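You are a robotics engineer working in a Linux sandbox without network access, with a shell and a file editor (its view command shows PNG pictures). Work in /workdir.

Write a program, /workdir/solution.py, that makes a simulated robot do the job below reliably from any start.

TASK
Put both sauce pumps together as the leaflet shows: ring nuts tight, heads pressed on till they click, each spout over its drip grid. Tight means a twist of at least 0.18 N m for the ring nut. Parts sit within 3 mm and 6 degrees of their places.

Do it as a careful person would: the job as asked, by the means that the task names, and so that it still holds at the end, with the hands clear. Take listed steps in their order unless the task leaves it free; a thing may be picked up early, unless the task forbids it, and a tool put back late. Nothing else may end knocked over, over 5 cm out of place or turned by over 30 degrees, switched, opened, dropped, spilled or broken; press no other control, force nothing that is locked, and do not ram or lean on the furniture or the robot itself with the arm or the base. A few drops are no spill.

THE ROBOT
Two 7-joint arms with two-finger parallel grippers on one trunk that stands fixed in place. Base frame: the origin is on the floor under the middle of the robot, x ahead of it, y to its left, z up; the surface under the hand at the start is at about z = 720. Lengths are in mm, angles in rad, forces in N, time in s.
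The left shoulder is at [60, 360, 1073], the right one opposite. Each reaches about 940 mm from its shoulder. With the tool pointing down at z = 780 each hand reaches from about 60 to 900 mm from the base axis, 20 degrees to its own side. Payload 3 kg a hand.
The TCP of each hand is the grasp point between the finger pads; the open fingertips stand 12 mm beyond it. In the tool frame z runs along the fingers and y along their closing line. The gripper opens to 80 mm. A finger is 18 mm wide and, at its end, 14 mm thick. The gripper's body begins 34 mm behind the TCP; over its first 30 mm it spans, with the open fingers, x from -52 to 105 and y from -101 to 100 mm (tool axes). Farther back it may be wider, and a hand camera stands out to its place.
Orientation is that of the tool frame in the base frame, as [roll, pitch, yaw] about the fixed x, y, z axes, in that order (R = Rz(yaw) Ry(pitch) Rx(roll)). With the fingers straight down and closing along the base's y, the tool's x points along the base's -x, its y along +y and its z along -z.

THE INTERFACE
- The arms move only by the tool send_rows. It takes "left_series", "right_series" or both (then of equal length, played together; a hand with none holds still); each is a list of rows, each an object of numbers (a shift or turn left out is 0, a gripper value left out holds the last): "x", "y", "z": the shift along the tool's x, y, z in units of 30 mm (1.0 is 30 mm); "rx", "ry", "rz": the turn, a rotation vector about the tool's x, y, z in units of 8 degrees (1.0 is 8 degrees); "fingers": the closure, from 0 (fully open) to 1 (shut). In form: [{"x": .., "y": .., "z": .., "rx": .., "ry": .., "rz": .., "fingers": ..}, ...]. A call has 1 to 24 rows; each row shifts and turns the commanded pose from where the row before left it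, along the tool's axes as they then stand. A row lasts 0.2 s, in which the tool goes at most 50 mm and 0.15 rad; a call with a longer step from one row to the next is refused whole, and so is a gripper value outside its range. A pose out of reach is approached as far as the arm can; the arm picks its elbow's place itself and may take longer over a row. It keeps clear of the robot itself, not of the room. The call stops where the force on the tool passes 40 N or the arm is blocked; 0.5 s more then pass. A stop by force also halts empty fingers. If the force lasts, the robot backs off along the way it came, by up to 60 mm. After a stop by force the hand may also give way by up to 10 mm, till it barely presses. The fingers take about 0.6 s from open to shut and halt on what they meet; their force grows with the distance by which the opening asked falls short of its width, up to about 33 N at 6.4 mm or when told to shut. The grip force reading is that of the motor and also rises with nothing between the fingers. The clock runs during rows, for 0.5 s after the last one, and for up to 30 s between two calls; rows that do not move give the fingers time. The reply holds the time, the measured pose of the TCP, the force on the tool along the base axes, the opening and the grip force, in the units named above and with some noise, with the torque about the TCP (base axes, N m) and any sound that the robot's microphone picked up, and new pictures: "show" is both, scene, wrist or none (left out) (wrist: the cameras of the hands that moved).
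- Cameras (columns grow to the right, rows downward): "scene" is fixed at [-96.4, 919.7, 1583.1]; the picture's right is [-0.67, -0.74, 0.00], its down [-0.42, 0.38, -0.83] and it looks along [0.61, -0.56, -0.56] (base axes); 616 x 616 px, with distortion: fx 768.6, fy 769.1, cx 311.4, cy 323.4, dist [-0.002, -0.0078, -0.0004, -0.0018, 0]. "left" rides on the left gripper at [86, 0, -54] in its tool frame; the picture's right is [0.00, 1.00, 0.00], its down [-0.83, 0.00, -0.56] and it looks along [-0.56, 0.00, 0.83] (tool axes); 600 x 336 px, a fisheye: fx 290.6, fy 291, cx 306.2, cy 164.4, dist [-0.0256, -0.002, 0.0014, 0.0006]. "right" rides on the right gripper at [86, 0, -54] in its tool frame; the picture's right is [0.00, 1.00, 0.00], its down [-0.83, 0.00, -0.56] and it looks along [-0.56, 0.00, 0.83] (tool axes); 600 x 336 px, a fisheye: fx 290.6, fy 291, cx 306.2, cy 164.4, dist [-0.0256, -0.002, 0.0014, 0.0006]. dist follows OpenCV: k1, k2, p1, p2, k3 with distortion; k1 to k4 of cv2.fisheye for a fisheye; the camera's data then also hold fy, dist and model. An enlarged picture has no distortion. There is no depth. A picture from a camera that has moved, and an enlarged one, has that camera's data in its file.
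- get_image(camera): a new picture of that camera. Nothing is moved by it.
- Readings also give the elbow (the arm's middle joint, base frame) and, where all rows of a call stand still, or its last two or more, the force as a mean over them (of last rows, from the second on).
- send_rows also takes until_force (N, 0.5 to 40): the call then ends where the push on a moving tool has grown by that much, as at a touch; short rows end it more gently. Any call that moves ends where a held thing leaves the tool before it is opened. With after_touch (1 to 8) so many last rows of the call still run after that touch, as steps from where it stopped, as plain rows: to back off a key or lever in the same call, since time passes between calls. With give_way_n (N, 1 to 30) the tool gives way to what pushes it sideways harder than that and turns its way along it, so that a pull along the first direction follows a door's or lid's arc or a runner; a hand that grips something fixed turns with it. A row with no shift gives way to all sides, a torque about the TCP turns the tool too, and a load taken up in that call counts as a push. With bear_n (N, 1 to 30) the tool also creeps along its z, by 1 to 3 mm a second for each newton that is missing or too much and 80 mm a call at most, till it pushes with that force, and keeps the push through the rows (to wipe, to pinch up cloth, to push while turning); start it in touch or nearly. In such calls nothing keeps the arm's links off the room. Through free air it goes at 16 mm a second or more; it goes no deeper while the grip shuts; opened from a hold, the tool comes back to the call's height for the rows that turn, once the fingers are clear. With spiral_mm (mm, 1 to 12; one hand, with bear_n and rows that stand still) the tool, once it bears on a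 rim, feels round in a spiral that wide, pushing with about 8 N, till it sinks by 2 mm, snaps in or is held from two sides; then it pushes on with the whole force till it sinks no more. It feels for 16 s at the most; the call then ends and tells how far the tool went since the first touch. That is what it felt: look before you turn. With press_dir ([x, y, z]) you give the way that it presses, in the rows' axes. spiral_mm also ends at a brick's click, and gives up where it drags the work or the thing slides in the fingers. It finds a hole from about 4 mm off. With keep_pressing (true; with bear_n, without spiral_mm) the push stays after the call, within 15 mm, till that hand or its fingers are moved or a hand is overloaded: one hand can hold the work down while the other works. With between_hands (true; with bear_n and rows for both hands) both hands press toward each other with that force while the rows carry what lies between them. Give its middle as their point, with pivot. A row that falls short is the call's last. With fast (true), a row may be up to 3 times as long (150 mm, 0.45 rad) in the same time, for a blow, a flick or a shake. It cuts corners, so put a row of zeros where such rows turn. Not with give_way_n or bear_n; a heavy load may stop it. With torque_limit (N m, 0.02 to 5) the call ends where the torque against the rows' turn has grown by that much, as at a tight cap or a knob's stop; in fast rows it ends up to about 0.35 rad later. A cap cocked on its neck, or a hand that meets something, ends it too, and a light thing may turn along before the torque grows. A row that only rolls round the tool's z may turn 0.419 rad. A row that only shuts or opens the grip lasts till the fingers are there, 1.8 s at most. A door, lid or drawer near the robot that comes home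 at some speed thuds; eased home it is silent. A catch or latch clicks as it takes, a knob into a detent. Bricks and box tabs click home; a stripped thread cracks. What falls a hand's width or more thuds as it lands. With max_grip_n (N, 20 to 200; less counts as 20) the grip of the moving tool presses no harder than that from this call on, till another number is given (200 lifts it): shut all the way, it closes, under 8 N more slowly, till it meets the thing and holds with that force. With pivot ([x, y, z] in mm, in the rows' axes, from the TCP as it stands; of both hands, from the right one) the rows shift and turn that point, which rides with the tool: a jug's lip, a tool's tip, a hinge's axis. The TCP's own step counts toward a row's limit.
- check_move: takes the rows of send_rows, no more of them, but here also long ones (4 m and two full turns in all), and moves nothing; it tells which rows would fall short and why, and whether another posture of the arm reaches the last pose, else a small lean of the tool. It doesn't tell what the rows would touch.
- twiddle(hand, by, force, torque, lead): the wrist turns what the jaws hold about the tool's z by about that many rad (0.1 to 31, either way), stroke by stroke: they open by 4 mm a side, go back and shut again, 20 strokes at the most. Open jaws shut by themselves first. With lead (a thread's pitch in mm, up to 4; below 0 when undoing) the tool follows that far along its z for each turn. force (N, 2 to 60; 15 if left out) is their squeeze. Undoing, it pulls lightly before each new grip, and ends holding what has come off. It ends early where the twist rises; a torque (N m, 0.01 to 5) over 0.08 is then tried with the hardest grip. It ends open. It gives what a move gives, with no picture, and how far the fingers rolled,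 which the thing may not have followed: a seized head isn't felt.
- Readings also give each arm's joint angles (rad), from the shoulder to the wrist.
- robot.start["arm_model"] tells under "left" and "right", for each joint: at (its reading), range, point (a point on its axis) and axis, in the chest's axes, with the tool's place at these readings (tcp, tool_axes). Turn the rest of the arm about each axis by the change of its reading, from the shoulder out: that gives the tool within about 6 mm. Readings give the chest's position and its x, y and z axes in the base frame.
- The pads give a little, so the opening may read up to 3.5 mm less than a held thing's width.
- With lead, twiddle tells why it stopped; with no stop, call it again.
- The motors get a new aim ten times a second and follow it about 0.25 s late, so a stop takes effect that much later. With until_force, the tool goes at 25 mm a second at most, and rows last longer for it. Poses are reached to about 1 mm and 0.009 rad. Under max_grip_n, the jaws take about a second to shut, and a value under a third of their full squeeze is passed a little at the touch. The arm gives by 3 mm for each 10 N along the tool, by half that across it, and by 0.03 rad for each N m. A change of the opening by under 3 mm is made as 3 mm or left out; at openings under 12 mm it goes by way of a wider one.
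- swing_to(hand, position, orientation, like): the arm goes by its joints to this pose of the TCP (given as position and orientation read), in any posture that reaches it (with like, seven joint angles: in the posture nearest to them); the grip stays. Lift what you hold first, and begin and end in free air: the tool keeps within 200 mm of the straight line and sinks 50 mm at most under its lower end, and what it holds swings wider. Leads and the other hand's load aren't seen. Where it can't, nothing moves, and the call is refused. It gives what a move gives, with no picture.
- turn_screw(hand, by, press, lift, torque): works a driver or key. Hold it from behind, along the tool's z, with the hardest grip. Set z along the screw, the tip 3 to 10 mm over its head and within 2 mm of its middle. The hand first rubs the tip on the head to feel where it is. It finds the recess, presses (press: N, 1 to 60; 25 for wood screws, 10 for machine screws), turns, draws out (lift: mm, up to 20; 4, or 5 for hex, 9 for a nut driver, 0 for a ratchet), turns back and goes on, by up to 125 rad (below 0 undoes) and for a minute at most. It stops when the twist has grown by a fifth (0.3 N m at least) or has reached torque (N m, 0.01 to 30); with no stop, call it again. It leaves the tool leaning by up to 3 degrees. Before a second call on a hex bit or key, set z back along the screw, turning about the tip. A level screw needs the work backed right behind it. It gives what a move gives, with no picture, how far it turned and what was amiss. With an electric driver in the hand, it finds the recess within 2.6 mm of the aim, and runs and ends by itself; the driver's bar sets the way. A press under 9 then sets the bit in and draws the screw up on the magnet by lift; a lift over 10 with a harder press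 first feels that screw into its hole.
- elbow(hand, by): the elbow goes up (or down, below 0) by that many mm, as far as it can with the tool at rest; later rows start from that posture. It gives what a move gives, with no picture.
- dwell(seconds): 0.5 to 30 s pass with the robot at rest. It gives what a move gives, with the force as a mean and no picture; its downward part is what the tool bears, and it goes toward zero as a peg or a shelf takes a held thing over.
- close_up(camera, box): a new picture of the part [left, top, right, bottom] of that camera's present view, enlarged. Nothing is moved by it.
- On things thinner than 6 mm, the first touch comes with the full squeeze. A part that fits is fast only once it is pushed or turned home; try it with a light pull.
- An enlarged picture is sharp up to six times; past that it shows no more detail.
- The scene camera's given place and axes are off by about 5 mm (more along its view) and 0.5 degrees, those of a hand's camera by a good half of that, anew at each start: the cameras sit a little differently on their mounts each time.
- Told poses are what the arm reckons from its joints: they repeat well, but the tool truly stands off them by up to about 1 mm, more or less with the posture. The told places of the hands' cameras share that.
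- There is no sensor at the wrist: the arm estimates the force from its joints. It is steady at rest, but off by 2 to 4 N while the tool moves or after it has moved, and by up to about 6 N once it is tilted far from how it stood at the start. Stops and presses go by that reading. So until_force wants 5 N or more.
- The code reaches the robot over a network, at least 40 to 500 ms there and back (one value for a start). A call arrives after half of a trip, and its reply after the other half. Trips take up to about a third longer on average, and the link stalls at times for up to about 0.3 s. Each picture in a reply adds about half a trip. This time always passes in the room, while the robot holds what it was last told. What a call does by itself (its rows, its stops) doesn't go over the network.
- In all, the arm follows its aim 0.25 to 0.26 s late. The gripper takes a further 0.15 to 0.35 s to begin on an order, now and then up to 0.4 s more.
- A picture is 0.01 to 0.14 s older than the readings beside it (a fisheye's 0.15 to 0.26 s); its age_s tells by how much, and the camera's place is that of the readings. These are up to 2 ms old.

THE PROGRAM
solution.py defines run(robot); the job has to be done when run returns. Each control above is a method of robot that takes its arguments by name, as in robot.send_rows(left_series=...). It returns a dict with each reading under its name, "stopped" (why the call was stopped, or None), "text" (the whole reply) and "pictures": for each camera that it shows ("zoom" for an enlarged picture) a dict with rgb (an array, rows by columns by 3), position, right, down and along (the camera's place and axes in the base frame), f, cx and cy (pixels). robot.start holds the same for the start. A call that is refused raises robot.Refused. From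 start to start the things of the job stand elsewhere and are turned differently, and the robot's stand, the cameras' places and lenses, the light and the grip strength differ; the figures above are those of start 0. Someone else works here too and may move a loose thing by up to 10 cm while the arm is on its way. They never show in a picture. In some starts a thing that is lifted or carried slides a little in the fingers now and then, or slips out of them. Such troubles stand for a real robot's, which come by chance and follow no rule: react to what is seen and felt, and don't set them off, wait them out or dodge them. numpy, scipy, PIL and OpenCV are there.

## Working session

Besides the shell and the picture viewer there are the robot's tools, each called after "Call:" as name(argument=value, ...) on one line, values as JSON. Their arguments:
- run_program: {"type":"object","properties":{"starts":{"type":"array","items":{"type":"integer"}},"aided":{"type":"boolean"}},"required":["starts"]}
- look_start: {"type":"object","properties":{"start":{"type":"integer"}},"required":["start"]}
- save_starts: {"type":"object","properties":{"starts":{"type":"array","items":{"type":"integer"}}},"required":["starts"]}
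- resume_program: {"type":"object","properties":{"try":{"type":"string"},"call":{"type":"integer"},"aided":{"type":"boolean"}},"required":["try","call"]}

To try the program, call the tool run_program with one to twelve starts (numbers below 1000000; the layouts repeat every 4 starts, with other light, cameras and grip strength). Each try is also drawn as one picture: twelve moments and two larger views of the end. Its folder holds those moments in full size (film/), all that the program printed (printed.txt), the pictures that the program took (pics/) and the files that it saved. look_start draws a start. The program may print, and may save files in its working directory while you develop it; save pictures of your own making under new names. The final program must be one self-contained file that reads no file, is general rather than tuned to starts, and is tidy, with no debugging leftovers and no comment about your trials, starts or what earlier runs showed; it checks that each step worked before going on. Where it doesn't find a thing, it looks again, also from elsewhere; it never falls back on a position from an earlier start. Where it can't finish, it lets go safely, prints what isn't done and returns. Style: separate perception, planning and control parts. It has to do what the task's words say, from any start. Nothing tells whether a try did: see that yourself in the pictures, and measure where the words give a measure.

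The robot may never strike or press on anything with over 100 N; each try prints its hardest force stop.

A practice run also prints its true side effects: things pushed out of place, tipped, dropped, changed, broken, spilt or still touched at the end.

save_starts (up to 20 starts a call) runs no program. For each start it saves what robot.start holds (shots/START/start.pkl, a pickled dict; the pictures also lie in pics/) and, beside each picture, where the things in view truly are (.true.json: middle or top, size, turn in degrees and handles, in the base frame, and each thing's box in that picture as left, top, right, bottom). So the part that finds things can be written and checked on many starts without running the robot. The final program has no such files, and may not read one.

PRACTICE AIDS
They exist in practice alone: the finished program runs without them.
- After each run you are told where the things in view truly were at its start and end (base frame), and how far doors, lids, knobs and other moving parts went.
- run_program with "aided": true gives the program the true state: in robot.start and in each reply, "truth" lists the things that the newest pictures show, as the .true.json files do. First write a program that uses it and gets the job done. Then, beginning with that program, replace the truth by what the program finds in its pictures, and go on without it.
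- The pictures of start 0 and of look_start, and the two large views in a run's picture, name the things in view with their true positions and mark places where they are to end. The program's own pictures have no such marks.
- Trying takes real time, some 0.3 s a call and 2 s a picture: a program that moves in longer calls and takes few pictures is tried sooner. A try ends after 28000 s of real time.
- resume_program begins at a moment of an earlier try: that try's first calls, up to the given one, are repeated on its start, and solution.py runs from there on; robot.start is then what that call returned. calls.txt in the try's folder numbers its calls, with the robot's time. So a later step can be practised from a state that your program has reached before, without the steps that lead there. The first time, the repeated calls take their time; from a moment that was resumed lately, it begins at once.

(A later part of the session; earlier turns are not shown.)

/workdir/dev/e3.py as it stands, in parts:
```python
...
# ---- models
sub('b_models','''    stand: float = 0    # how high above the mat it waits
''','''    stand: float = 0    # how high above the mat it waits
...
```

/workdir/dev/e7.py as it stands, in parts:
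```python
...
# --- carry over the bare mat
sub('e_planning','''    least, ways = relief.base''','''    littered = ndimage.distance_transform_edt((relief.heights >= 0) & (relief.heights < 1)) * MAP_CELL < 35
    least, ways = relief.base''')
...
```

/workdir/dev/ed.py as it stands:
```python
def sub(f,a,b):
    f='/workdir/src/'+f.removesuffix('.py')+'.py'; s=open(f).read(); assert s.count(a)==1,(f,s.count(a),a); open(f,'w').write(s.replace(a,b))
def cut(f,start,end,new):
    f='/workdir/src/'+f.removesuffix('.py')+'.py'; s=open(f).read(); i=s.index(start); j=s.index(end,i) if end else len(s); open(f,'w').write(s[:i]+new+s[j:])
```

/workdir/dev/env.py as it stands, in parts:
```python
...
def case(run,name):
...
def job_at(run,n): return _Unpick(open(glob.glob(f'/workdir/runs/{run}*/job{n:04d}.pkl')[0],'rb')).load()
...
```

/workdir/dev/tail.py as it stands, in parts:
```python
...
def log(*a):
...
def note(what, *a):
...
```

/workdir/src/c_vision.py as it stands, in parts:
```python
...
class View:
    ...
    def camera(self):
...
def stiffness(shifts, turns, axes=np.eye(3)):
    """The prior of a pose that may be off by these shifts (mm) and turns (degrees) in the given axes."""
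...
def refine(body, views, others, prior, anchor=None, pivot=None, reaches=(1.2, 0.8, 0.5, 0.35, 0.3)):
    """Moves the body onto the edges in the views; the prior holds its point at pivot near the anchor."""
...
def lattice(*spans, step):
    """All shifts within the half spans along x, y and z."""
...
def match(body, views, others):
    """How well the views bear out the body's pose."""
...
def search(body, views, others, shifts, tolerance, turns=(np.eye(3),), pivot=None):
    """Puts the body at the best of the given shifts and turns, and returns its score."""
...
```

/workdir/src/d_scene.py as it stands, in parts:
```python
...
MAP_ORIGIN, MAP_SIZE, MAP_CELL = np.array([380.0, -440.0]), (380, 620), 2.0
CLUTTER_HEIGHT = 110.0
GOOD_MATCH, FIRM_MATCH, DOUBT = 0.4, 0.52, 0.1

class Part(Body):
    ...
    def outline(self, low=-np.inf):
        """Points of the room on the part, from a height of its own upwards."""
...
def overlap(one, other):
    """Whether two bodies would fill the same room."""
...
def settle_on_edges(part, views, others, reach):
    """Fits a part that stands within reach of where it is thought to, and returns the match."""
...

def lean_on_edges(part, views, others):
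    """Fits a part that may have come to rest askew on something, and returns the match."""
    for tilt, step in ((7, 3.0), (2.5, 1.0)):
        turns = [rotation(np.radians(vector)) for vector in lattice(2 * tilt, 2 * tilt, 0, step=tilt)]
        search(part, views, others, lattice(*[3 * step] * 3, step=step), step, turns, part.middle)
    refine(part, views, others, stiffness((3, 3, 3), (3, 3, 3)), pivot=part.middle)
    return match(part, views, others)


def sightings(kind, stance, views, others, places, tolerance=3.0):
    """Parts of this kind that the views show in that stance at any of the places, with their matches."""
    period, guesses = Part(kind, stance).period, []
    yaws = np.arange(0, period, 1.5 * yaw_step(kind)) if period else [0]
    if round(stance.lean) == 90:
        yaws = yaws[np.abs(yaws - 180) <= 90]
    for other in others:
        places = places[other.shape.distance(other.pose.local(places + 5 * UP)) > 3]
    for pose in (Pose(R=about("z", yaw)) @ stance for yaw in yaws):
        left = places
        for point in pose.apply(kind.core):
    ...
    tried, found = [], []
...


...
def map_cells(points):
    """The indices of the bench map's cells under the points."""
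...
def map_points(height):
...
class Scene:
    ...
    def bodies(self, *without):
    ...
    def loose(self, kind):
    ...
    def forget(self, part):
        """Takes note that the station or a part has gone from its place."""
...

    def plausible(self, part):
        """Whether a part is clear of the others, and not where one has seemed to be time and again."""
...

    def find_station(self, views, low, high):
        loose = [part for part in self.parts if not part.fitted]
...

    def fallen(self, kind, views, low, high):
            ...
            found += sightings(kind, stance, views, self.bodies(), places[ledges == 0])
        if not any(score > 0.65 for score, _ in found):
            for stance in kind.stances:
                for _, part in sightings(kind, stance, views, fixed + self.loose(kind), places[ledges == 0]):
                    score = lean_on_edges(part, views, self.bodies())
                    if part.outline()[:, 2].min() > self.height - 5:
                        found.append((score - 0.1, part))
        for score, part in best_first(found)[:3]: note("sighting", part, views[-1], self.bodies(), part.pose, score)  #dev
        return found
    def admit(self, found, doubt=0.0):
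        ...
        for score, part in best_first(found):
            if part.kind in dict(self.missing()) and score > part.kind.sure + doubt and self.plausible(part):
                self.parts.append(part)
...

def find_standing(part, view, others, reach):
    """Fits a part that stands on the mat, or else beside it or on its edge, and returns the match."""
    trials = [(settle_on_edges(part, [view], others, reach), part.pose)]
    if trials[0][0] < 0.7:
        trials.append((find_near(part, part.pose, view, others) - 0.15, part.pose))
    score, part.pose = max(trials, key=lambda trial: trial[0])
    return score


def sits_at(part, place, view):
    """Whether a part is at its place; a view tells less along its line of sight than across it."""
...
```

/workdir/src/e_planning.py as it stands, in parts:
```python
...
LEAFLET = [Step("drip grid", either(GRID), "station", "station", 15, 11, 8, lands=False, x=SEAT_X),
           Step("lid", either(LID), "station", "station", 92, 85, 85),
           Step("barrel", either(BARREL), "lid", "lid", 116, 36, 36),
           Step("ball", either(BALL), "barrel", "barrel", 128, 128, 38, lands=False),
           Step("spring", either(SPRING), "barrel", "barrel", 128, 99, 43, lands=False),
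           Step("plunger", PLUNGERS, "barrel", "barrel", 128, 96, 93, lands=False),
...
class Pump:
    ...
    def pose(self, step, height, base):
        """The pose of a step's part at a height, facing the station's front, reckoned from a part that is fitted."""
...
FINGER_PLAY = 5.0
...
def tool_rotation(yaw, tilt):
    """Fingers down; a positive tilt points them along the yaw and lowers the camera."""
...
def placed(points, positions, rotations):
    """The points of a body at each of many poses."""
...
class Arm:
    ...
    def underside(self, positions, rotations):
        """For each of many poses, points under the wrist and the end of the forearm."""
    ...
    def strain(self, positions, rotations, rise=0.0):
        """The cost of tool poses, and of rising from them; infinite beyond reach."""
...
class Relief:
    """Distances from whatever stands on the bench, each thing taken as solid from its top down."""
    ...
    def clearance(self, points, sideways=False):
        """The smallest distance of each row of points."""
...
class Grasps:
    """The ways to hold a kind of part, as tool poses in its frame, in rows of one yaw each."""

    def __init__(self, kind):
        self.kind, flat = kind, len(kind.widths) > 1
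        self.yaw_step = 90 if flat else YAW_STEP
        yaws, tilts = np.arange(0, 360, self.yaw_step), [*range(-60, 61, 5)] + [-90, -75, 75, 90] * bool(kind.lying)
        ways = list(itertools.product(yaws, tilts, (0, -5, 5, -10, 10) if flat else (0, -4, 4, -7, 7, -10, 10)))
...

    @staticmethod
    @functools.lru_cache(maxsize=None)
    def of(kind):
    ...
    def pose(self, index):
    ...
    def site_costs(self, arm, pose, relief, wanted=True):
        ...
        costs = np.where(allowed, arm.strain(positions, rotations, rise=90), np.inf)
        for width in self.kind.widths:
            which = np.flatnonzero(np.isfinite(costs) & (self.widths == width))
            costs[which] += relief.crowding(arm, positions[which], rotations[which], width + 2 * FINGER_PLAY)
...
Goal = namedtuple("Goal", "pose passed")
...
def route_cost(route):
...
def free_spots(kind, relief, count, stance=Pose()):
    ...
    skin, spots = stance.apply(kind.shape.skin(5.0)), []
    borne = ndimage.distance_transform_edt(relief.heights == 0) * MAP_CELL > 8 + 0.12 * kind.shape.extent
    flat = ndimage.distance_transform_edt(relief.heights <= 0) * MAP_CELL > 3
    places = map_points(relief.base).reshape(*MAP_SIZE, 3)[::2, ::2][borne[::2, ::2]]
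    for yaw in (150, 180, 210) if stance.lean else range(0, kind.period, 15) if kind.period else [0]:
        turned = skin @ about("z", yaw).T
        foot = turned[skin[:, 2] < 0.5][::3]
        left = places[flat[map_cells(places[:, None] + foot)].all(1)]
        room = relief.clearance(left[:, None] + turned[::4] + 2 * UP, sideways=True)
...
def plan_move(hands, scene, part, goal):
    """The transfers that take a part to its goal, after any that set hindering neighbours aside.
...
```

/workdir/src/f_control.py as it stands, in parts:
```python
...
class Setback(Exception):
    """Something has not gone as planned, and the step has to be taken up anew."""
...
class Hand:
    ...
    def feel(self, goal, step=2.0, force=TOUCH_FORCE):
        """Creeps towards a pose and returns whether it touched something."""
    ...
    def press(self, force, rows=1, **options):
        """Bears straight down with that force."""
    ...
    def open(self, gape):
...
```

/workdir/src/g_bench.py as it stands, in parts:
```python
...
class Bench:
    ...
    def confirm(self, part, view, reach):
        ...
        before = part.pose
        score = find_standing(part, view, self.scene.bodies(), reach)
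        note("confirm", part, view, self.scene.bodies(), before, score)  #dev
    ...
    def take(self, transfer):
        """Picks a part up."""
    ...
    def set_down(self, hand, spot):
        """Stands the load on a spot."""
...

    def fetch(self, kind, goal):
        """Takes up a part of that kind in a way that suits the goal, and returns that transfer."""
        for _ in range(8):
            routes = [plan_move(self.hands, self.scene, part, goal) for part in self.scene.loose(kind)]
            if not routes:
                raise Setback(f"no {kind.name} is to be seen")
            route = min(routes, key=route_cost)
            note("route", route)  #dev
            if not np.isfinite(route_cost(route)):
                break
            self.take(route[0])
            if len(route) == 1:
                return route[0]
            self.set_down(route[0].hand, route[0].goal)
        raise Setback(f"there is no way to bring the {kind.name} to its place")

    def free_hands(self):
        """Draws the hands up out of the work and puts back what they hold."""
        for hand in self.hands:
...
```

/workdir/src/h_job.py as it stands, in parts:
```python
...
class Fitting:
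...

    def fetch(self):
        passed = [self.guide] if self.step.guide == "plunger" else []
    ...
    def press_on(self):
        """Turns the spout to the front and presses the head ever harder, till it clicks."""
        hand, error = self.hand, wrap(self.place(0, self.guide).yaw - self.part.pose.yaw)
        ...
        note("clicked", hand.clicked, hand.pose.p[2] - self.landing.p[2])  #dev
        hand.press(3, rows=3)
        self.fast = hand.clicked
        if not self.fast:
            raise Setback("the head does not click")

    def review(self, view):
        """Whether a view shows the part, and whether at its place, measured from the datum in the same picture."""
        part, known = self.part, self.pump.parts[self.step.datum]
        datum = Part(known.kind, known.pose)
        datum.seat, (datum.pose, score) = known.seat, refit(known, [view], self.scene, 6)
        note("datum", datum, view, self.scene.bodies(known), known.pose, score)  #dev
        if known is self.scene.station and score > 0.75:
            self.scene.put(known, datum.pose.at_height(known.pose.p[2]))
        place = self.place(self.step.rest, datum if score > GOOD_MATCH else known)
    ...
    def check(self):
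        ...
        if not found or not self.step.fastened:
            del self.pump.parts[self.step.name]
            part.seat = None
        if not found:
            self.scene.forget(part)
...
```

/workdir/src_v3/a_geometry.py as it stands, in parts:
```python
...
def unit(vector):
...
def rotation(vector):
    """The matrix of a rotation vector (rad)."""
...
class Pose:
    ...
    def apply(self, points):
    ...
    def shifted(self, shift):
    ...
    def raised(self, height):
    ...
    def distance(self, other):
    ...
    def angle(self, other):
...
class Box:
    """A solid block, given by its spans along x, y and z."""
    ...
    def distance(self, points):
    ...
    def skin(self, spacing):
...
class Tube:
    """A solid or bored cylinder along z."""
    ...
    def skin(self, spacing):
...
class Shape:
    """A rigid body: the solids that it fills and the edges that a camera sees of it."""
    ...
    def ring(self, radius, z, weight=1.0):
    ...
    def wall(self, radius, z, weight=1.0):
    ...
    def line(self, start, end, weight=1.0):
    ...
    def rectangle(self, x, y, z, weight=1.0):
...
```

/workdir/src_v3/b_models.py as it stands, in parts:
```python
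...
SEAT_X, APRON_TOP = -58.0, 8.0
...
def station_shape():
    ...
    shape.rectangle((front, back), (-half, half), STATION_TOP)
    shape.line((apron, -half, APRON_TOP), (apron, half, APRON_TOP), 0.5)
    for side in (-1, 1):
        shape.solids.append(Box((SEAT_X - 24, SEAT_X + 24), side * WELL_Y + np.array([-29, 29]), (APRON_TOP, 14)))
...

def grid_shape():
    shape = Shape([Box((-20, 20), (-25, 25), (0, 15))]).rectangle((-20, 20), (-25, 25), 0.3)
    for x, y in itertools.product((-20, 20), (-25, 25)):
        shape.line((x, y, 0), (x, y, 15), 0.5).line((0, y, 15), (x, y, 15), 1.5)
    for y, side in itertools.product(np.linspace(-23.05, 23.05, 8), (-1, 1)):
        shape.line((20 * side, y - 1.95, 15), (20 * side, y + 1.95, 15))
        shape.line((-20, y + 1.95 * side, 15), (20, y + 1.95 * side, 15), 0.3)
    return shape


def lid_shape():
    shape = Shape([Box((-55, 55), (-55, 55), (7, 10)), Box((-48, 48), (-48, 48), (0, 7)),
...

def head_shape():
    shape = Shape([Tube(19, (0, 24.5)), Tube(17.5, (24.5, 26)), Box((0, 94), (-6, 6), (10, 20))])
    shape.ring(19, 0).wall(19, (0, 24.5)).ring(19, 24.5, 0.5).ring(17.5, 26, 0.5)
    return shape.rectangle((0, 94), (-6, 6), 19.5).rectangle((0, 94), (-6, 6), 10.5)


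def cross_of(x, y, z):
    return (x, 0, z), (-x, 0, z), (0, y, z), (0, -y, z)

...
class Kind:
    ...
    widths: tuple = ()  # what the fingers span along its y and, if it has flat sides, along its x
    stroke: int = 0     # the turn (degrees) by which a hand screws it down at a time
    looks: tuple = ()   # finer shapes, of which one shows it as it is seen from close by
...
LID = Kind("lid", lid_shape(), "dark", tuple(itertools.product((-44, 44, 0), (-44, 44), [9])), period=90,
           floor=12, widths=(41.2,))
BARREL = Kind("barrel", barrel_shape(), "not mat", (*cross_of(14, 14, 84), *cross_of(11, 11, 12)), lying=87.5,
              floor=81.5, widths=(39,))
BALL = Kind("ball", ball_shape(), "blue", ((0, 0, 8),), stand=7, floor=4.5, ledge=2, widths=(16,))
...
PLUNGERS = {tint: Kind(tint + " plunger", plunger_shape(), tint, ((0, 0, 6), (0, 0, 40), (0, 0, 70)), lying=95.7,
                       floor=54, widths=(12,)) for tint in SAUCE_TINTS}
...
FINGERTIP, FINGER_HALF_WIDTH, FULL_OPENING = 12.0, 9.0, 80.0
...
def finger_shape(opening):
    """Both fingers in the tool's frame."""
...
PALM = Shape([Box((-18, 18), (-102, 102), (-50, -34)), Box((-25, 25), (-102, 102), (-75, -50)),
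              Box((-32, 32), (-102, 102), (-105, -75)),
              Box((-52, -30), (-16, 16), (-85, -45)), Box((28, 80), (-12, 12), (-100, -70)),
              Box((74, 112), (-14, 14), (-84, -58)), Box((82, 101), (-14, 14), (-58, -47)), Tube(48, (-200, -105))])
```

View /workdir/dev/m.png

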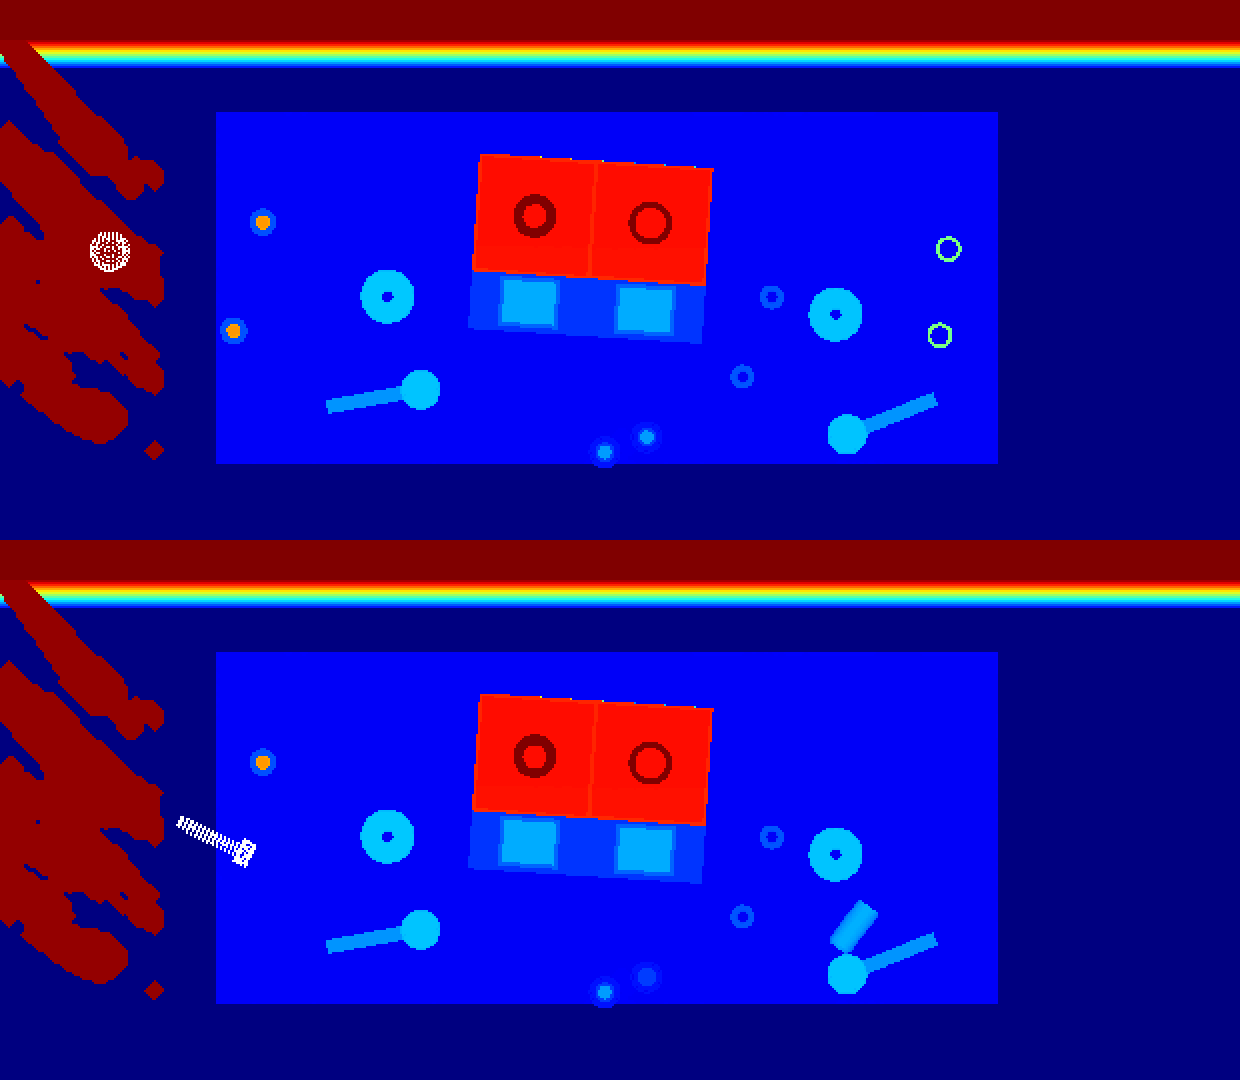

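```bash
cd /workdir; cp -r src src_v4; cat > dev/e8.py <<'E'
from ed import *
# models
sub('b_models','''    shape.line((apron, -half, APRON_TOP), (apron, half, APRON_TOP), 0.5)
''','''    shape.line((apron, -half, APRON_TOP - 0.3), (apron, half, APRON_TOP - 0.3), 0.5)
''')
cut('b_models','def grid_shape','def lid_shape','''def grid_shape():
    shape = Shape([Box((-20, 20), (-25, 25), (0, 15))]).rectangle((-20, 20), (-25, 25), 1)
    for x, y in itertools.product((-20, 20), (-25, 25)):
        shape.line((0.96 * x, y, 1), (0.96 * x, y, 10), 0.5).line((0, y, 15.1), (x, y, 15.1), 1.5)
    for y, side in itertools.product(np.linspace(-23.1, 23.1, 8), (-1, 1)):
        shape.line((20 * side, y - 1.5, 15.2), (20 * side, y + 1.5, 15.2))
        shape.line((-19, y + 2 * side, 15.1), (19, y + 2 * side, 15.1), 0.3)
    return shape


''')
cut('b_models','def head_shape','def cross_of','''def head_shape():
    shape = Shape([Tube(19, (1.2, 24.8)), Tube(17.6, (0, 26)), Box((0, 93.6), (-5.6, 5.6), (10.6, 19.3)),
                   Box((84, 92), (-4, 4), (0, 10.6))])
    shape.ring(19, 1.2).wall(19, (1.2, 24.8)).ring(19, 24.8, 0.5).ring(17.6, 26, 0.5)
    return shape.rectangle((0, 93.6), (-5.6, 5.6), 19.3).rectangle((0, 93.6), (-5.6, 5.6), 10.6)


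''')
# spots
sub('e_planning','''    borne = ndimage.distance_transform_edt(relief.heights == 0) * MAP_CELL > 8 + 0.12 * kind.shape.extent
    flat = ndimage.distance_transform_edt(relief.heights <= 0) * MAP_CELL > 3
    places = map_points(relief.base).reshape(*MAP_SIZE, 3)[::2, ::2][borne[::2, ::2]]
''','''    bare = ndimage.distance_transform_edt(relief.heights == 0) * MAP_CELL
    level = ndimage.distance_transform_edt(relief.heights <= 0) * MAP_CELL
    borne = (level if kind is LID else bare) > 3
    places = map_points(relief.base).reshape(*MAP_SIZE, 3)[::2, ::2][bare[::2, ::2] > 8 + 0.12 * kind.shape.extent]
''')
sub('e_planning','left = places[flat[map_cells(places[:, None] + foot)].all(1)]','left = places[borne[map_cells(places[:, None] + foot)].all(1)]')
# grasps at the waist
cut('e_planning','''        yaws, tilts = np.arange(0, 360, self.yaw_step)''','''    @staticmethod''','''        yaws, offsets = np.arange(0, 360, self.yaw_step), (0, -5, 5, -10, 10) if flat else (0, -4, 4, -7, 7, -10, 10)
        tilts = [(tilt, False) for tilt in range(-60, 61, 5)]
        tilts += list(itertools.product((-90, -75, 75, 90), (False, True))) * bool(kind.lying)
        ways = [(yaw, tilt, low, offset) for yaw, (tilt, low), offset in itertools.product(yaws, tilts, offsets)]
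        self.rows, self.rotations = len(yaws), np.array([tool_rotation(yaw, tilt) for yaw, tilt, _, _ in ways])
        yaws, tilts, low, offsets = np.array(ways).T
        self.widths = np.where(low, kind.waist or kind.widths[0], np.array(kind.widths)[yaws // 90 % len(kind.widths)])
        heading, lean = np.radians(yaws), np.radians(np.abs(tilts))
        heights = kind.floor + FINGERTIP * np.cos(lean) + kind.ledge * np.sin(lean) - low * kind.shape.height / 2
        self.positions = np.c_[offsets * np.cos(heading), offsets * np.sin(heading), heights]
        self.costs, shortfall = (tilts / 30) ** 2 + (offsets / (10 if flat else 7)) ** 2, -offsets * np.sign(tilts)
        self.costs[(shortfall < 0) | (shortfall > 4 + np.abs(tilts) * (0.4 if flat else 0.1))] = np.inf
        for width in np.unique(self.widths):
            hand = np.vstack([finger_shape(round(width + 2 * play)).skin(8.0) for play in (2, FINGER_PLAY)] + [PALM.skin(20.0)])
            hand = hand[np.linalg.norm(hand, axis=1) < 130]
            which = np.flatnonzero(np.isfinite(self.costs) & (self.widths == width))
            touching = kind.shape.distance(placed(hand, self.positions[which], self.rotations[which])).min(1) < 1.5
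            self.costs[which[touching]] = np.inf

''')
sub('e_planning','''    """The ways to hold a kind of part, as tool poses in its frame, in rows of one yaw each."""''',
'''    """The ways to hold a kind of part, as tool poses in its frame, in rows of one yaw each.

    Parts are held by their tops; one that has toppled can also be held low, at its waist."""''')
sub('e_planning','''        for width in self.kind.widths:
            which = np.flatnonzero(np.isfinite(costs)''','''        for width in np.unique(self.widths):
            which = np.flatnonzero(np.isfinite(costs)''')
sub('b_models','''    stroke: int = 0 ''','''    waist: float = 0    # what they span halfway up, if that is less
    stroke: int = 0 ''')
sub('b_models','floor=81.5, widths=(39,))','floor=81.5, widths=(39,), waist=32)')
# sightings
cut('d_scene','    def plausible','    def find_station','''    def plausible(self, part, score):
        """Whether a part is clear of the others and of clutter, and not where one has seemed to be time and again.

        A part that shows clearly may have pushed loose ones aside."""
        doubts = sum(other.kind is part.kind and other.pose.distance(part.pose) < 8 for other in self.mistaken)
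        pushed = [other for other in self.parts if score > CLEAR_MATCH and not other.fitted and other.kind is not part.kind]
        clear = self.ground[map_cells(part.middle)] < 1 and not any(overlap(part, other) for other in self.bodies(*pushed))
        return doubts < 2 and clear

''')
sub('d_scene','and self.plausible(part):','and self.plausible(part, score):')
sub('d_scene','GOOD_MATCH, FIRM_MATCH, DOUBT = 0.4, 0.52, 0.1','GOOD_MATCH, FIRM_MATCH, CLEAR_MATCH, DOUBT = 0.4, 0.52, 0.62, 0.1')
sub('d_scene','if not any(score > 0.65 for score, _ in found):','if not any(score > CLEAR_MATCH for score, _ in found):')
cut('d_scene','def find_standing','def sits_at','''def find_standing(part, view, others, reach):
    """Fits a part that stands on the mat, or else beside it or askew on its edge, and returns the match."""
    trials = [(settle_on_edges(part, [view], others, reach), part.pose)]
    if trials[0][0] < 0.75:
        trials.append((lean_on_edges(part, [view], others) - 0.15, part.pose))
    score, part.pose = max(trials, key=lambda trial: trial[0])
    return score


''')
sub('g_bench','''            if not np.isfinite(route_cost(route)):
                break
''','''            if not np.isfinite(route_cost(route)):
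                self.scene.forget(route[-1].part if route[-1].part in self.scene.parts else self.scene.loose(kind)[0])
                break
''')
E
cd dev; python3 e8.py; cat > t45.py <<'E'
from env import *
import re
rows=[]
for r in sorted(glob.glob('/workdir/runs/02[35]*')):
    for l in open(r+'/log.txt'):
        m=re.search(r'\* confirm (.*?) ([\d.]+) at.* (o\d+_\d)',l)
        if m and float(m.group(2))<0.78: rows.append((os.path.basename(r),m.group(3),m.group(1),float(m.group(2))))
print(len(rows))
for run,name,kind,old in rows[int(sys.argv[1])::2]:
    d=case(run,name); p=d['body']; p.pose=d['before']; t=time.time()
    s1=settle_on_edges(p,[d['view']],d['others'],5); a=p.pose; s2=lean_on_edges(p,[d['view']],d['others'])
    if s2-s1>0.08 and s1<0.78: print(run,name,kind,'old %.2f flat %.2f lean %.2f'%(old,s1,s2),'d',(p.pose.p-a.p).round(1),'ang %.0f'%a.angle(p.pose),'lean %.0f'%p.pose.lean,'%.1fs'%(time.time()-t))
E
python3 t45.py 0 > /tmp/a0 & python3 t45.py 1 > /tmp/a1; wait; sort /tmp/a0 /tmp/a1
```

```text
023_start32 o0464_9 spring old 0.21 flat 0.20 lean 0.37 d [ -2.1  -4.8 -12.6] ang 20 lean 81 0.3s
023_start32 o0478_7 spring old 0.43 flat 0.42 lean 0.58 d [ 2.6 -1.   0.6] ang 16 lean 105 0.2s
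023_start32 o0483_8 spring old 0.27 flat 0.41 lean 0.60 d [ 5.9 -6.4  1.8] ang 6 lean 86 0.4s
023_start32 o0505_4 spring old 0.42 flat 0.42 lean 0.56 d [ 2.3 -0.7  1.4] ang 16 lean 105 0.2s
023_start32 o0509_5 spring old 0.36 flat 0.27 lean 0.59 d [ 7.8 -0.9 -9.2] ang 12 lean 81 0.3s
023_start32 o0530_1 spring old 0.41 flat 0.41 lean 0.54 d [ 3.3 -6.5 -1.3] ang 23 lean 105 0.2s
023_start32 o0534_2 spring old 0.29 flat 0.31 lean 0.48 d [  5.  -12.2  -4. ] ang 14 lean 79 0.4s
023_start32 o0550_0 spring old 0.42 flat 0.43 lean 0.58 d [-0.  -0.4 -3.3] ang 15 lean 104 0.2s
023_start32 o0554_1 spring old 0.27 flat 0.29 lean 0.44 d [ 5.   1.8 -6.2] ang 11 lean 86 0.4s
023_start32 o0573_8 spring old 0.35 flat 0.34 lean 0.55 d [-1.5 -1.5  8.3] ang 27 lean 113 0.2s
023_start32 o0577_9 spring old 0.21 flat 0.22 lean 0.33 d [-10.4   1.  -13.5] ang 27 lean 73 0.4s
023_start32 o0592_5 spring old 0.42 flat 0.41 lean 0.56 d [ 0.4 -2.4  0.8] ang 17 lean 104 0.2s
023_start34 o0190_1 lid old 0.72 flat 0.71 lean 0.87 d [-0.3 -0.3 -0.4] ang 2 lean 2 0.4s
023_start34 o0200_3 lid old 0.76 flat 0.75 lean 0.90 d [-0.4 -0.8 -0.3] ang 3 lean 2 0.3s
025_start33 o0268_1 barrel old 0.71 flat 0.51 lean 0.76 d [ 2.5  0.6 -2.5] ang 0 lean 0 0.3s
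025_start36 o0546_3 red head old 0.64 flat 0.67 lean 0.89 d [-0.5 -0.2  3.5] ang 11 lean 11 0.3s
025_start36 o1044_8 red head old 0.61 flat 0.65 lean 0.96 d [-0.5 -0.1  4.8] ang 16 lean 16 0.3s
025_start38 o0550_2 spring old 0.25 flat 0.25 lean 0.36 d [ -0.5   0.7 -17.5] ang 11 lean 79 0.3s
025_start38 o0576_3 spring old 0.61 flat 0.68 lean 0.85 d [  5.7   7.  -19.4] ang 19 lean 71 0.3s
025_start38 o0610_4 spring old 0.66 flat 0.66 lean 0.79 d [  9.6   9.1 -19.2] ang 19 lean 71 0.3s
69
69
```

```bash
cd /workdir; cat > dev/e9.py <<'E'
from ed import *
cut('d_scene','def lean_on_edges','def sightings','''def lean_on_edges(part, views, others, floor):
    """Fits a part that may have come to rest askew on something above the floor, and returns the match."""
    sight = unit(views[-1].camera.p - part.middle)
    for tilt, step in ((7, 3.0), (2.5, 1.0)):
        turns = [rotation(np.radians(vector)) for vector in lattice(2 * tilt, 2 * tilt, 0, step=tilt)]
        search(part, views, others, lattice(*[3 * step] * 3, step=step), step, turns, part.middle)
        part.pose = part.pose.shifted(sight / sight[2] * max(floor - part.outline()[:, 2].min(), 0))
    refine(part, views, others, stiffness((3, 3, 3), (3, 3, 3)), pivot=part.middle)
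    return match(part, views, others) * (part.outline()[:, 2].min() > floor - 2)


''')
sub('d_scene','''                    score = lean_on_edges(part, views, self.bodies())
                    if part.outline()[:, 2].min() > self.height - 5:
                        found.append((score - 0.1, part))
''','''                    found.append((lean_on_edges(part, views, self.bodies(), self.height - MAT_THICKNESS) - 0.1, part))
''')
sub('d_scene','CLUTTER_HEIGHT = 110.0','CLUTTER_HEIGHT, MAT_THICKNESS = 110.0, 3.0')
sub('d_scene','''def find_standing(part, view, others, reach):
    """Fits a part that stands on the mat, or else beside it or askew on its edge, and returns the match."""
''','''def find_standing(part, view, scene, reach):
    """Fits a part that stands on the mat, or else beside it or askew on its edge, and returns the match."""
    others = scene.bodies()
''')
sub('d_scene','lean_on_edges(part, [view], others) - 0.15','lean_on_edges(part, [view], others, scene.height - MAT_THICKNESS) - 0.15')
sub('g_bench','find_standing(part, view, self.scene.bodies(), reach)','find_standing(part, view, self.scene, reach)')
cut('g_bench','    def fetch','    def free_hands','''    def fetch(self, kind, goal):
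        """Takes up a part of that kind in a way that suits the goal, and returns that transfer."""
        for _ in range(8):
            routes = {part: plan_move(self.hands, self.scene, part, goal) for part in self.scene.loose(kind)}
            if not routes:
                raise Setback(f"no {kind.name} is to be seen")
            part, route = min(routes.items(), key=lambda item: route_cost(item[1]))
            note("route", route)  #dev
            if not np.isfinite(route_cost(route)):
                self.scene.forget(part)
                break
            self.take(route[0])
            if len(route) == 1:
                return route[0]
            self.set_down(route[0].hand, route[0].goal)
        raise Setback(f"there is no way to bring the {kind.name} to its place")

''')
cut('h_job','''        hand.press(3, rows=3)
        self.fast = hand.clicked''','    def review','''        hand.press(3, rows=3)
        self.fast = hand.clicked or hand.feel(hand.pose.raised(25), 1.0, force=25)
        if not self.fast:
            self.undo()
            hand.load = self.part
            raise Setback("the head does not click")

    def undo(self):
        """Takes note that the part is not fitted after all."""
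        del self.pump.parts[self.step.name]
        self.part.seat = None

''')
sub('h_job','''            del self.pump.parts[self.step.name]
            part.seat = None
        if not found:''','''            self.undo()
        if not found:''')
sub('h_job','''"""Turns the spout to the front and presses the head ever harder, till it clicks."""''','''"""Turns the spout to the front and presses the head ever harder, till it clicks; else it is taken off again."""''')
E
cd dev; python3 e9.py; sed -i "s/d\['others'\])$/d['others'],719.8)/" t45.py; python3 t45.py 0 > /tmp/a0 & python3 t45.py 1 > /tmp/a1; wait; sort /tmp/a0 /tmp/a1; cat t7.py
```

```text
023_start32 o0464_9 spring old 0.21 flat 0.20 lean 0.37 d [ -3.3  -5.1 -12.6] ang 22 lean 77 0.4s
023_start32 o0478_7 spring old 0.43 flat 0.42 lean 0.58 d [ 2.6 -1.   0.6] ang 16 lean 105 0.2s
023_start32 o0483_8 spring old 0.27 flat 0.41 lean 0.60 d [ 5.9 -6.4  1.8] ang 6 lean 86 0.4s
023_start32 o0505_4 spring old 0.42 flat 0.42 lean 0.56 d [ 2.3 -0.7  1.4] ang 16 lean 105 0.2s
023_start32 o0509_5 spring old 0.36 flat 0.27 lean 0.59 d [ 7.8 -0.9 -9.2] ang 12 lean 81 0.4s
023_start32 o0530_1 spring old 0.41 flat 0.41 lean 0.54 d [ 3.3 -6.5 -1.3] ang 23 lean 105 0.2s
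023_start32 o0534_2 spring old 0.29 flat 0.31 lean 0.48 d [  5.  -12.2  -4. ] ang 14 lean 79 0.4s
023_start32 o0550_0 spring old 0.42 flat 0.43 lean 0.58 d [-0.  -0.4 -3.3] ang 15 lean 104 0.2s
023_start32 o0554_1 spring old 0.27 flat 0.29 lean 0.44 d [ 5.   1.8 -6.2] ang 11 lean 86 0.4s
023_start32 o0573_8 spring old 0.35 flat 0.34 lean 0.55 d [-1.5 -1.5  8.3] ang 27 lean 113 0.2s
023_start32 o0577_9 spring old 0.21 flat 0.22 lean 0.33 d [-10.4   1.  -13.5] ang 27 lean 73 0.4s
023_start32 o0592_5 spring old 0.42 flat 0.41 lean 0.56 d [ 0.4 -2.4  0.8] ang 17 lean 104 0.2s
023_start34 o0190_1 lid old 0.72 flat 0.71 lean 0.87 d [-0.3 -0.3 -0.4] ang 2 lean 2 0.4s
023_start34 o0200_3 lid old 0.76 flat 0.75 lean 0.87 d [-0.5 -0.6 -0.4] ang 3 lean 2 0.4s
025_start33 o0268_1 barrel old 0.71 flat 0.51 lean 0.76 d [ 2.5  0.6 -2.5] ang 0 lean 0 0.3s
69
69
from env import *
class H:
    def __init__(s,st,side): s.arm=Arm(st,side); s.side=side
for L in [int(a) for a in sys.argv[1:]]:
    sc=layout(L); st=pickle.load(open(f'/workdir/shots/{L}/start.pkl','rb')); hands=[H(st,'right'),H(st,'left')]
    pumps=[Pump(sc.station,1,'red'),Pump(sc.station,-1,'yellow')]
    for step in LEAFLET:
        for pump in pumps:
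            kind=step.kinds[pump.tint]; guide=pump.parts[step.guide]; goal=pump.pose(step,step.stop,guide)
            for n in range(4):
                t=time.time()
                route=min([plan_move(hands,sc,p,Goal(goal,[guide] if step.guide=='plunger' else [])) for p in sc.loose(kind)],key=route_cost)
                T=route[0]; fin=len(route)==1
                a,b=T.part.pose@T.grasp,T.goal@T.grasp
                tilt=np.degrees(np.arcsin(-T.grasp.R[2,0]))
                if not(fin and T.cost<2 and n==0) or kind is NUT: print(L,T.part.kind.name[-6:],T.hand.side[0],'c%.1f/%.1f'%(T.cost,route_cost(route)),'tilt %.0f off %.0f'%(tilt,np.linalg.norm(T.grasp.p[:2])),'yaw %.0f %.0f'%(wrap(a.yaw+180),wrap(b.yaw+180)),'slack %.0f %.0f'%tuple(T.hand.arm.slack(q.p,q.R) for q in (a,b)),'' if fin else 'SPOT %s'%T.goal.p[:2].round(),'%.1fs'%(time.time()-t))
                T.part.pose=T.goal
                if fin: break
            p=T.part; p.pose=pump.pose(step,step.rest,guide); p.seat=pump.seat(step,step.rest); pump.parts[step.name]=p
```

```bash
cd /workdir; cat > dev/e10.py <<'E'
from ed import *
cut('d_scene','def lean_on_edges','def sightings','''def lean_on_edges(part, views, others, floor):
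    """Fits a part that may have come to rest askew, with its trunk above the floor, and returns the match."""
    sight, skin = unit(views[-1].camera.p - part.middle), part.shape.skin()
    trunk = skin[np.linalg.norm(skin[:, :2], axis=1) < 30]
    for tilt, step in ((7, 3.0), (2.5, 1.0)):
        turns = [rotation(np.radians(vector)) for vector in lattice(2 * tilt, 2 * tilt, 0, step=tilt)]
        search(part, views, others, lattice(*[3 * step] * 3, step=step), step, turns, part.middle)
        part.pose = part.pose.shifted(sight / sight[2] * max(floor - part.pose.apply(trunk)[:, 2].min(), 0))
    refine(part, views, others, stiffness((3, 3, 3), (3, 3, 3)), pivot=part.middle)
    return match(part, views, others) * (part.pose.apply(trunk)[:, 2].min() > floor - 2)


''')
E
cd dev; python3 e10.py; (python3 t45.py 0; python3 t45.py 1) | grep -v start32 & (cat > t46.py <<'E'
from env import *
job=job_at('025_start33',514); sc=job.bench.scene; sc.parts=[p for p in sc.parts if p.pose.p[1]<680]; part=sc.loose(PLUNGERS['red'])[0]; pump=job.pumps[0]; step=LEAFLET[5]; t=time.time()
route=plan_move(job.bench.hands,sc,part,Goal(pump.pose(step,step.stop,pump.parts['barrel']),[]))
print([(T.part.kind.name[-6:],T.hand.side[0],round(T.cost,1),T.grasp.p.round(),T.goal.p.round(),round(T.goal.lean)) for T in route],time.time()-t)
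E
python3 t46.py; python3 t7.py 0 1 2 3); wait
```

```text
[('lunger', 'r', np.float64(inf), array([ 0.,  0., 68.]), array([822., 264., 819.]), 0)] 5.821976184844971
69
023_start34 o0190_1 lid old 0.72 flat 0.71 lean 0.87 d [-0.3 -0.3 -0.4] ang 2 lean 2 0.4s
025_start33 o0268_1 barrel old 0.71 flat 0.51 lean 0.76 d [ 2.5  0.6 -2.5] ang 0 lean 0 0.3s
025_start36 o1044_8 red head old 0.61 flat 0.65 lean 0.96 d [-0.5 -0.1  4.8] ang 16 lean 16 0.3s
69
023_start34 o0200_3 lid old 0.76 flat 0.75 lean 0.90 d [-0.4 -0.8 -0.3] ang 3 lean 2 0.3s
025_start36 o0546_3 red head old 0.64 flat 0.67 lean 0.89 d [-0.5 -0.2  3.5] ang 11 lean 11 0.3s
0 p grid l c5.1/5.1 tilt 25 off 10 yaw 1 3 slack 298 208  0.7s
0 p grid l c5.2/5.2 tilt 30 off 5 yaw -71 3 slack 205 173  0.3s
0 barrel r c1.0/15.5 tilt 15 off 0 yaw 10 40 slack 38 156 SPOT [612.  64.] 6.7s
0 lid r c10.4/10.4 tilt 35 off 7 yaw 45 53 slack 11 17  0.3s
0 ng nut l c1.7/1.7 tilt 10 off 0 yaw -20 -7 slack 169 100  1.4s
0 ng nut l c3.0/3.0 tilt -0 off 0 yaw -50 -17 slack 32 33  0.6s
0 collar l c3.4/3.4 tilt 25 off 0 yaw 30 -17 slack 55 142  1.7s
0 collar l c3.4/3.4 tilt -15 off 0 yaw -90 -127 slack 38 49  0.6s
1 p grid l c4.5/4.5 tilt 25 off 10 yaw 3 -4 slack 231 186  0.5s
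1 p grid l c5.6/5.6 tilt 25 off 10 yaw -11 -4 slack 274 168  0.2s
1 lid l c2.2/2.2 tilt 20 off 0 yaw -57 26 slack 36 89  1.5s
1 lid r c6.6/11.8 tilt 30 off 4 yaw 48 15 slack 19 16 SPOT [612. 284.] 1.2s
1 lid l c1.2/1.2 tilt 10 off 0 yaw -5 6 slack 264 53  0.6s
1 barrel r c1.2/6.1 tilt 20 off 0 yaw 10 40 slack 39 169 SPOT [596.  84.] 3.6s
1 barrel l c0.9/0.9 tilt 5 off 0 yaw -30 -4 slack 219 55  1.9s
1 barrel l c8.9/13.9 tilt 50 off 7 yaw 20 30 slack 11 255 SPOT [596.  84.] 1.6s
1 barrel l c1.0/1.0 tilt 10 off 0 yaw -30 -34 slack 234 55  0.6s
1 spring r c0.7/5.6 tilt 5 off 0 yaw 10 40 slack 56 148 SPOT [600.  32.] 3.6s
1 spring l c1.0/1.0 tilt 10 off 0 yaw -30 -14 slack 197 57  0.6s
1 ng nut l c1.8/1.8 tilt 10 off 0 yaw -20 -4 slack 139 72  1.1s
1 ng nut l c3.2/3.2 tilt 5 off 0 yaw -50 6 slack 39 39  0.6s
1 d head l c2.6/2.6 tilt -10 off 0 yaw -28 -144 slack 80 62  0.4s
2 p grid l c4.5/4.5 tilt 30 off 5 yaw 1 -14 slack 232 147  0.5s
2 p grid l c5.4/5.4 tilt 25 off 10 yaw -1 -14 slack 315 148  0.3s
2 lid l c4.3/4.3 tilt 20 off 0 yaw 26 16 slack 17 50  5.0s
2 barrel r c2.1/21.1 tilt 30 off 0 yaw 10 50 slack 31 64 SPOT [608. 256.] 5.0s
2 lid r c9.5/15.0 tilt -45 off 7 yaw -154 120 slack 14 59 SPOT [604.  64.] 1.2s
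2 lid l c1.5/1.5 tilt 15 off 0 yaw -10 -24 slack 215 45  0.6s
2 barrel l c2.5/2.5 tilt 20 off 4 yaw 20 -4 slack 29 63  0.4s
2 spring r c0.8/6.1 tilt 5 off 0 yaw 60 30 slack 70 126 SPOT [624.  36.] 4.2s
2 spring l c1.3/1.3 tilt 15 off 0 yaw -30 -14 slack 192 44  1.1s
2 spring l c5.6/5.6 tilt 35 off 7 yaw -30 -14 slack 14 102  0.5s
2 ng nut l c4.3/4.3 tilt 10 off 0 yaw -10 26 slack 183 23  1.1s
2 ng nut l c4.0/4.0 tilt 10 off 0 yaw -30 16 slack 53 27  0.5s
2 collar l c2.6/2.6 tilt 25 off 0 yaw 30 6 slack 29 69  0.5s
2 d head l c3.3/3.3 tilt -20 off 0 yaw -20 -154 slack 53 49  0.4s
3 p grid l c4.6/4.6 tilt 25 off 10 yaw 26 -6 slack 266 158  0.5s
3 p grid l c4.9/4.9 tilt 25 off 10 yaw -83 -6 slack 210 143  0.3s
3 lid l c5.7/5.7 tilt 20 off 0 yaw 41 -46 slack 17 56  5.4s
3 barrel r c1.4/22.6 tilt 20 off 0 yaw 20 50 slack 38 42 SPOT [600. 264.] 4.8s
3 lid r c11.7/17.1 tilt -40 off 7 yaw -162 135 slack 10 117 SPOT [600.  44.] 7.2s
3 lid l c1.5/1.5 tilt 15 off 0 yaw -15 -36 slack 209 41  0.5s
3 barrel l c2.6/2.6 tilt 20 off 4 yaw 20 -6 slack 23 62  0.4s
3 spring l c5.1/5.1 tilt 40 off 4 yaw -30 -6 slack 16 116  4.1s
3 spring r c0.7/5.9 tilt 5 off 0 yaw 20 30 slack 48 147 SPOT [612.  16.] 3.2s
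3 spring l c1.2/1.2 tilt 15 off 0 yaw -30 -16 slack 192 46  0.5s
3 ng nut l c3.8/3.8 tilt 5 off 4 yaw -20 24 slack 82 26  1.0s
3 ng nut l c4.3/4.3 tilt 10 off 0 yaw -10 24 slack 116 22  0.4s
3 d head l c2.0/2.0 tilt 15 off 0 yaw 43 -46 slack 114 48  0.4s
3 w head l c2.1/2.1 tilt 20 off 0 yaw -79 14 slack 179 52  0.3s
```

```bash
cd /workdir/dev; cat > t47.py <<'E'
from env import *
job=job_at('025_start33',514); sc=job.bench.scene; sc.parts=[p for p in sc.parts if p.pose.p[1]<680]; kind=PLUNGERS['red']; part=sc.loose(kind)[0]; hand=job.bench.hands[1]
G=Grasps.of(kind); rel=Relief(sc,part)
pos,rot=part.pose.apply(G.positions),part.pose.R@G.rotations
ok=np.isfinite(G.costs)&(rot[:,2,2]<-0.45); st=hand.arm.strain(pos,rot,90); w=np.flatnonzero(ok&np.isfinite(st)&(G.positions[:,2]<40))
f=rel.clearance(placed(finger_shape(22).skin(6.0),pos[w],rot[w]),True); p=rel.clearance(placed(PALM.skin(11.0),pos[w],rot[w])); wr=rel.clearance(hand.arm.underside(pos[w],rot[w]))
for i in np.argsort(-(np.minimum(f,4)+np.minimum(p,6)+np.minimum(wr,15)))[:12]: print(pos[w[i]].round(),rot[w[i]][:,2].round(2),rot[w[i]][:,0].round(2),f[i],p[i],wr[i],'%.1f'%st[w[i]])
E
python3 t47.py; python3 m.py 025_start33 700 2 p0514 p0031
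```

```text
[735. 574. 744.] [-0.15 -0.32 -0.94] [-0.41 -0.84  0.35] 35.0 0.0 48.0 0.5
[735. 574. 741.] [-0.15 -0.32 -0.94] [-0.41 -0.84  0.35] 35.0 0.0 46.0 0.5
[734. 571. 741.] [-0.04 -0.09 -1.  ] [-0.43 -0.9   0.1 ] 44.0 0.0 56.0 0.2
[734. 571. 738.] [-0.04 -0.09 -1.  ] [-0.43 -0.9   0.1 ] 44.0 0.0 52.0 0.2
[734. 572. 744.] [-0.04 -0.09 -1.  ] [-0.43 -0.9   0.1 ] 44.0 0.0 58.0 0.2
[737. 573. 744.] [-0.3  -0.24 -0.92] [-0.37 -0.86  0.35] 34.0 0.0 60.0 6.8
[736. 571. 744.] [-0.2  -0.01 -0.98] [-0.43 -0.9   0.1 ] 37.0 0.0 60.0 0.3
[733. 572. 744.] [ 0.11 -0.16 -0.98] [ 0.43  0.9  -0.1 ] 41.0 0.0 42.0 1.2
[734. 575. 744.] [-0.   -0.39 -0.92] [ 0.45  0.82 -0.35] 33.0 0.0 26.0 1.4
[737. 573. 744.] [-0.3  -0.24 -0.92] [ 0.37  0.86 -0.35] 34.0 0.0 60.0 7.8
[736. 571. 744.] [-0.2  -0.01 -0.98] [ 0.43  0.9  -0.1 ] 37.0 0.0 60.0 1.2
[735. 574. 741.] [-0.15 -0.32 -0.94] [ 0.41  0.84 -0.35] 35.0 0.0 46.0 1.5Traceback (most recent call last):
  File "/workdir/dev/m.py", line 6, in <module>
    f=sorted(glob.glob(f'{run}/{n}*.jpg')+glob.glob(f'{run}/{n}*.png'))[0]; im=cv2.imread(f); im=cv2.resize(im,(size,size*im.shape[0]//im.shape[1]),interpolation=cv2.INTER_AREA)
      ~~~~~~~~~~~~~~~~~~~~~~~~~~~~~~~~~~~~~~~~~~~~~~~~~~~~~~~~~~~~~~~~~^^^
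IndexError: list index out of range
```

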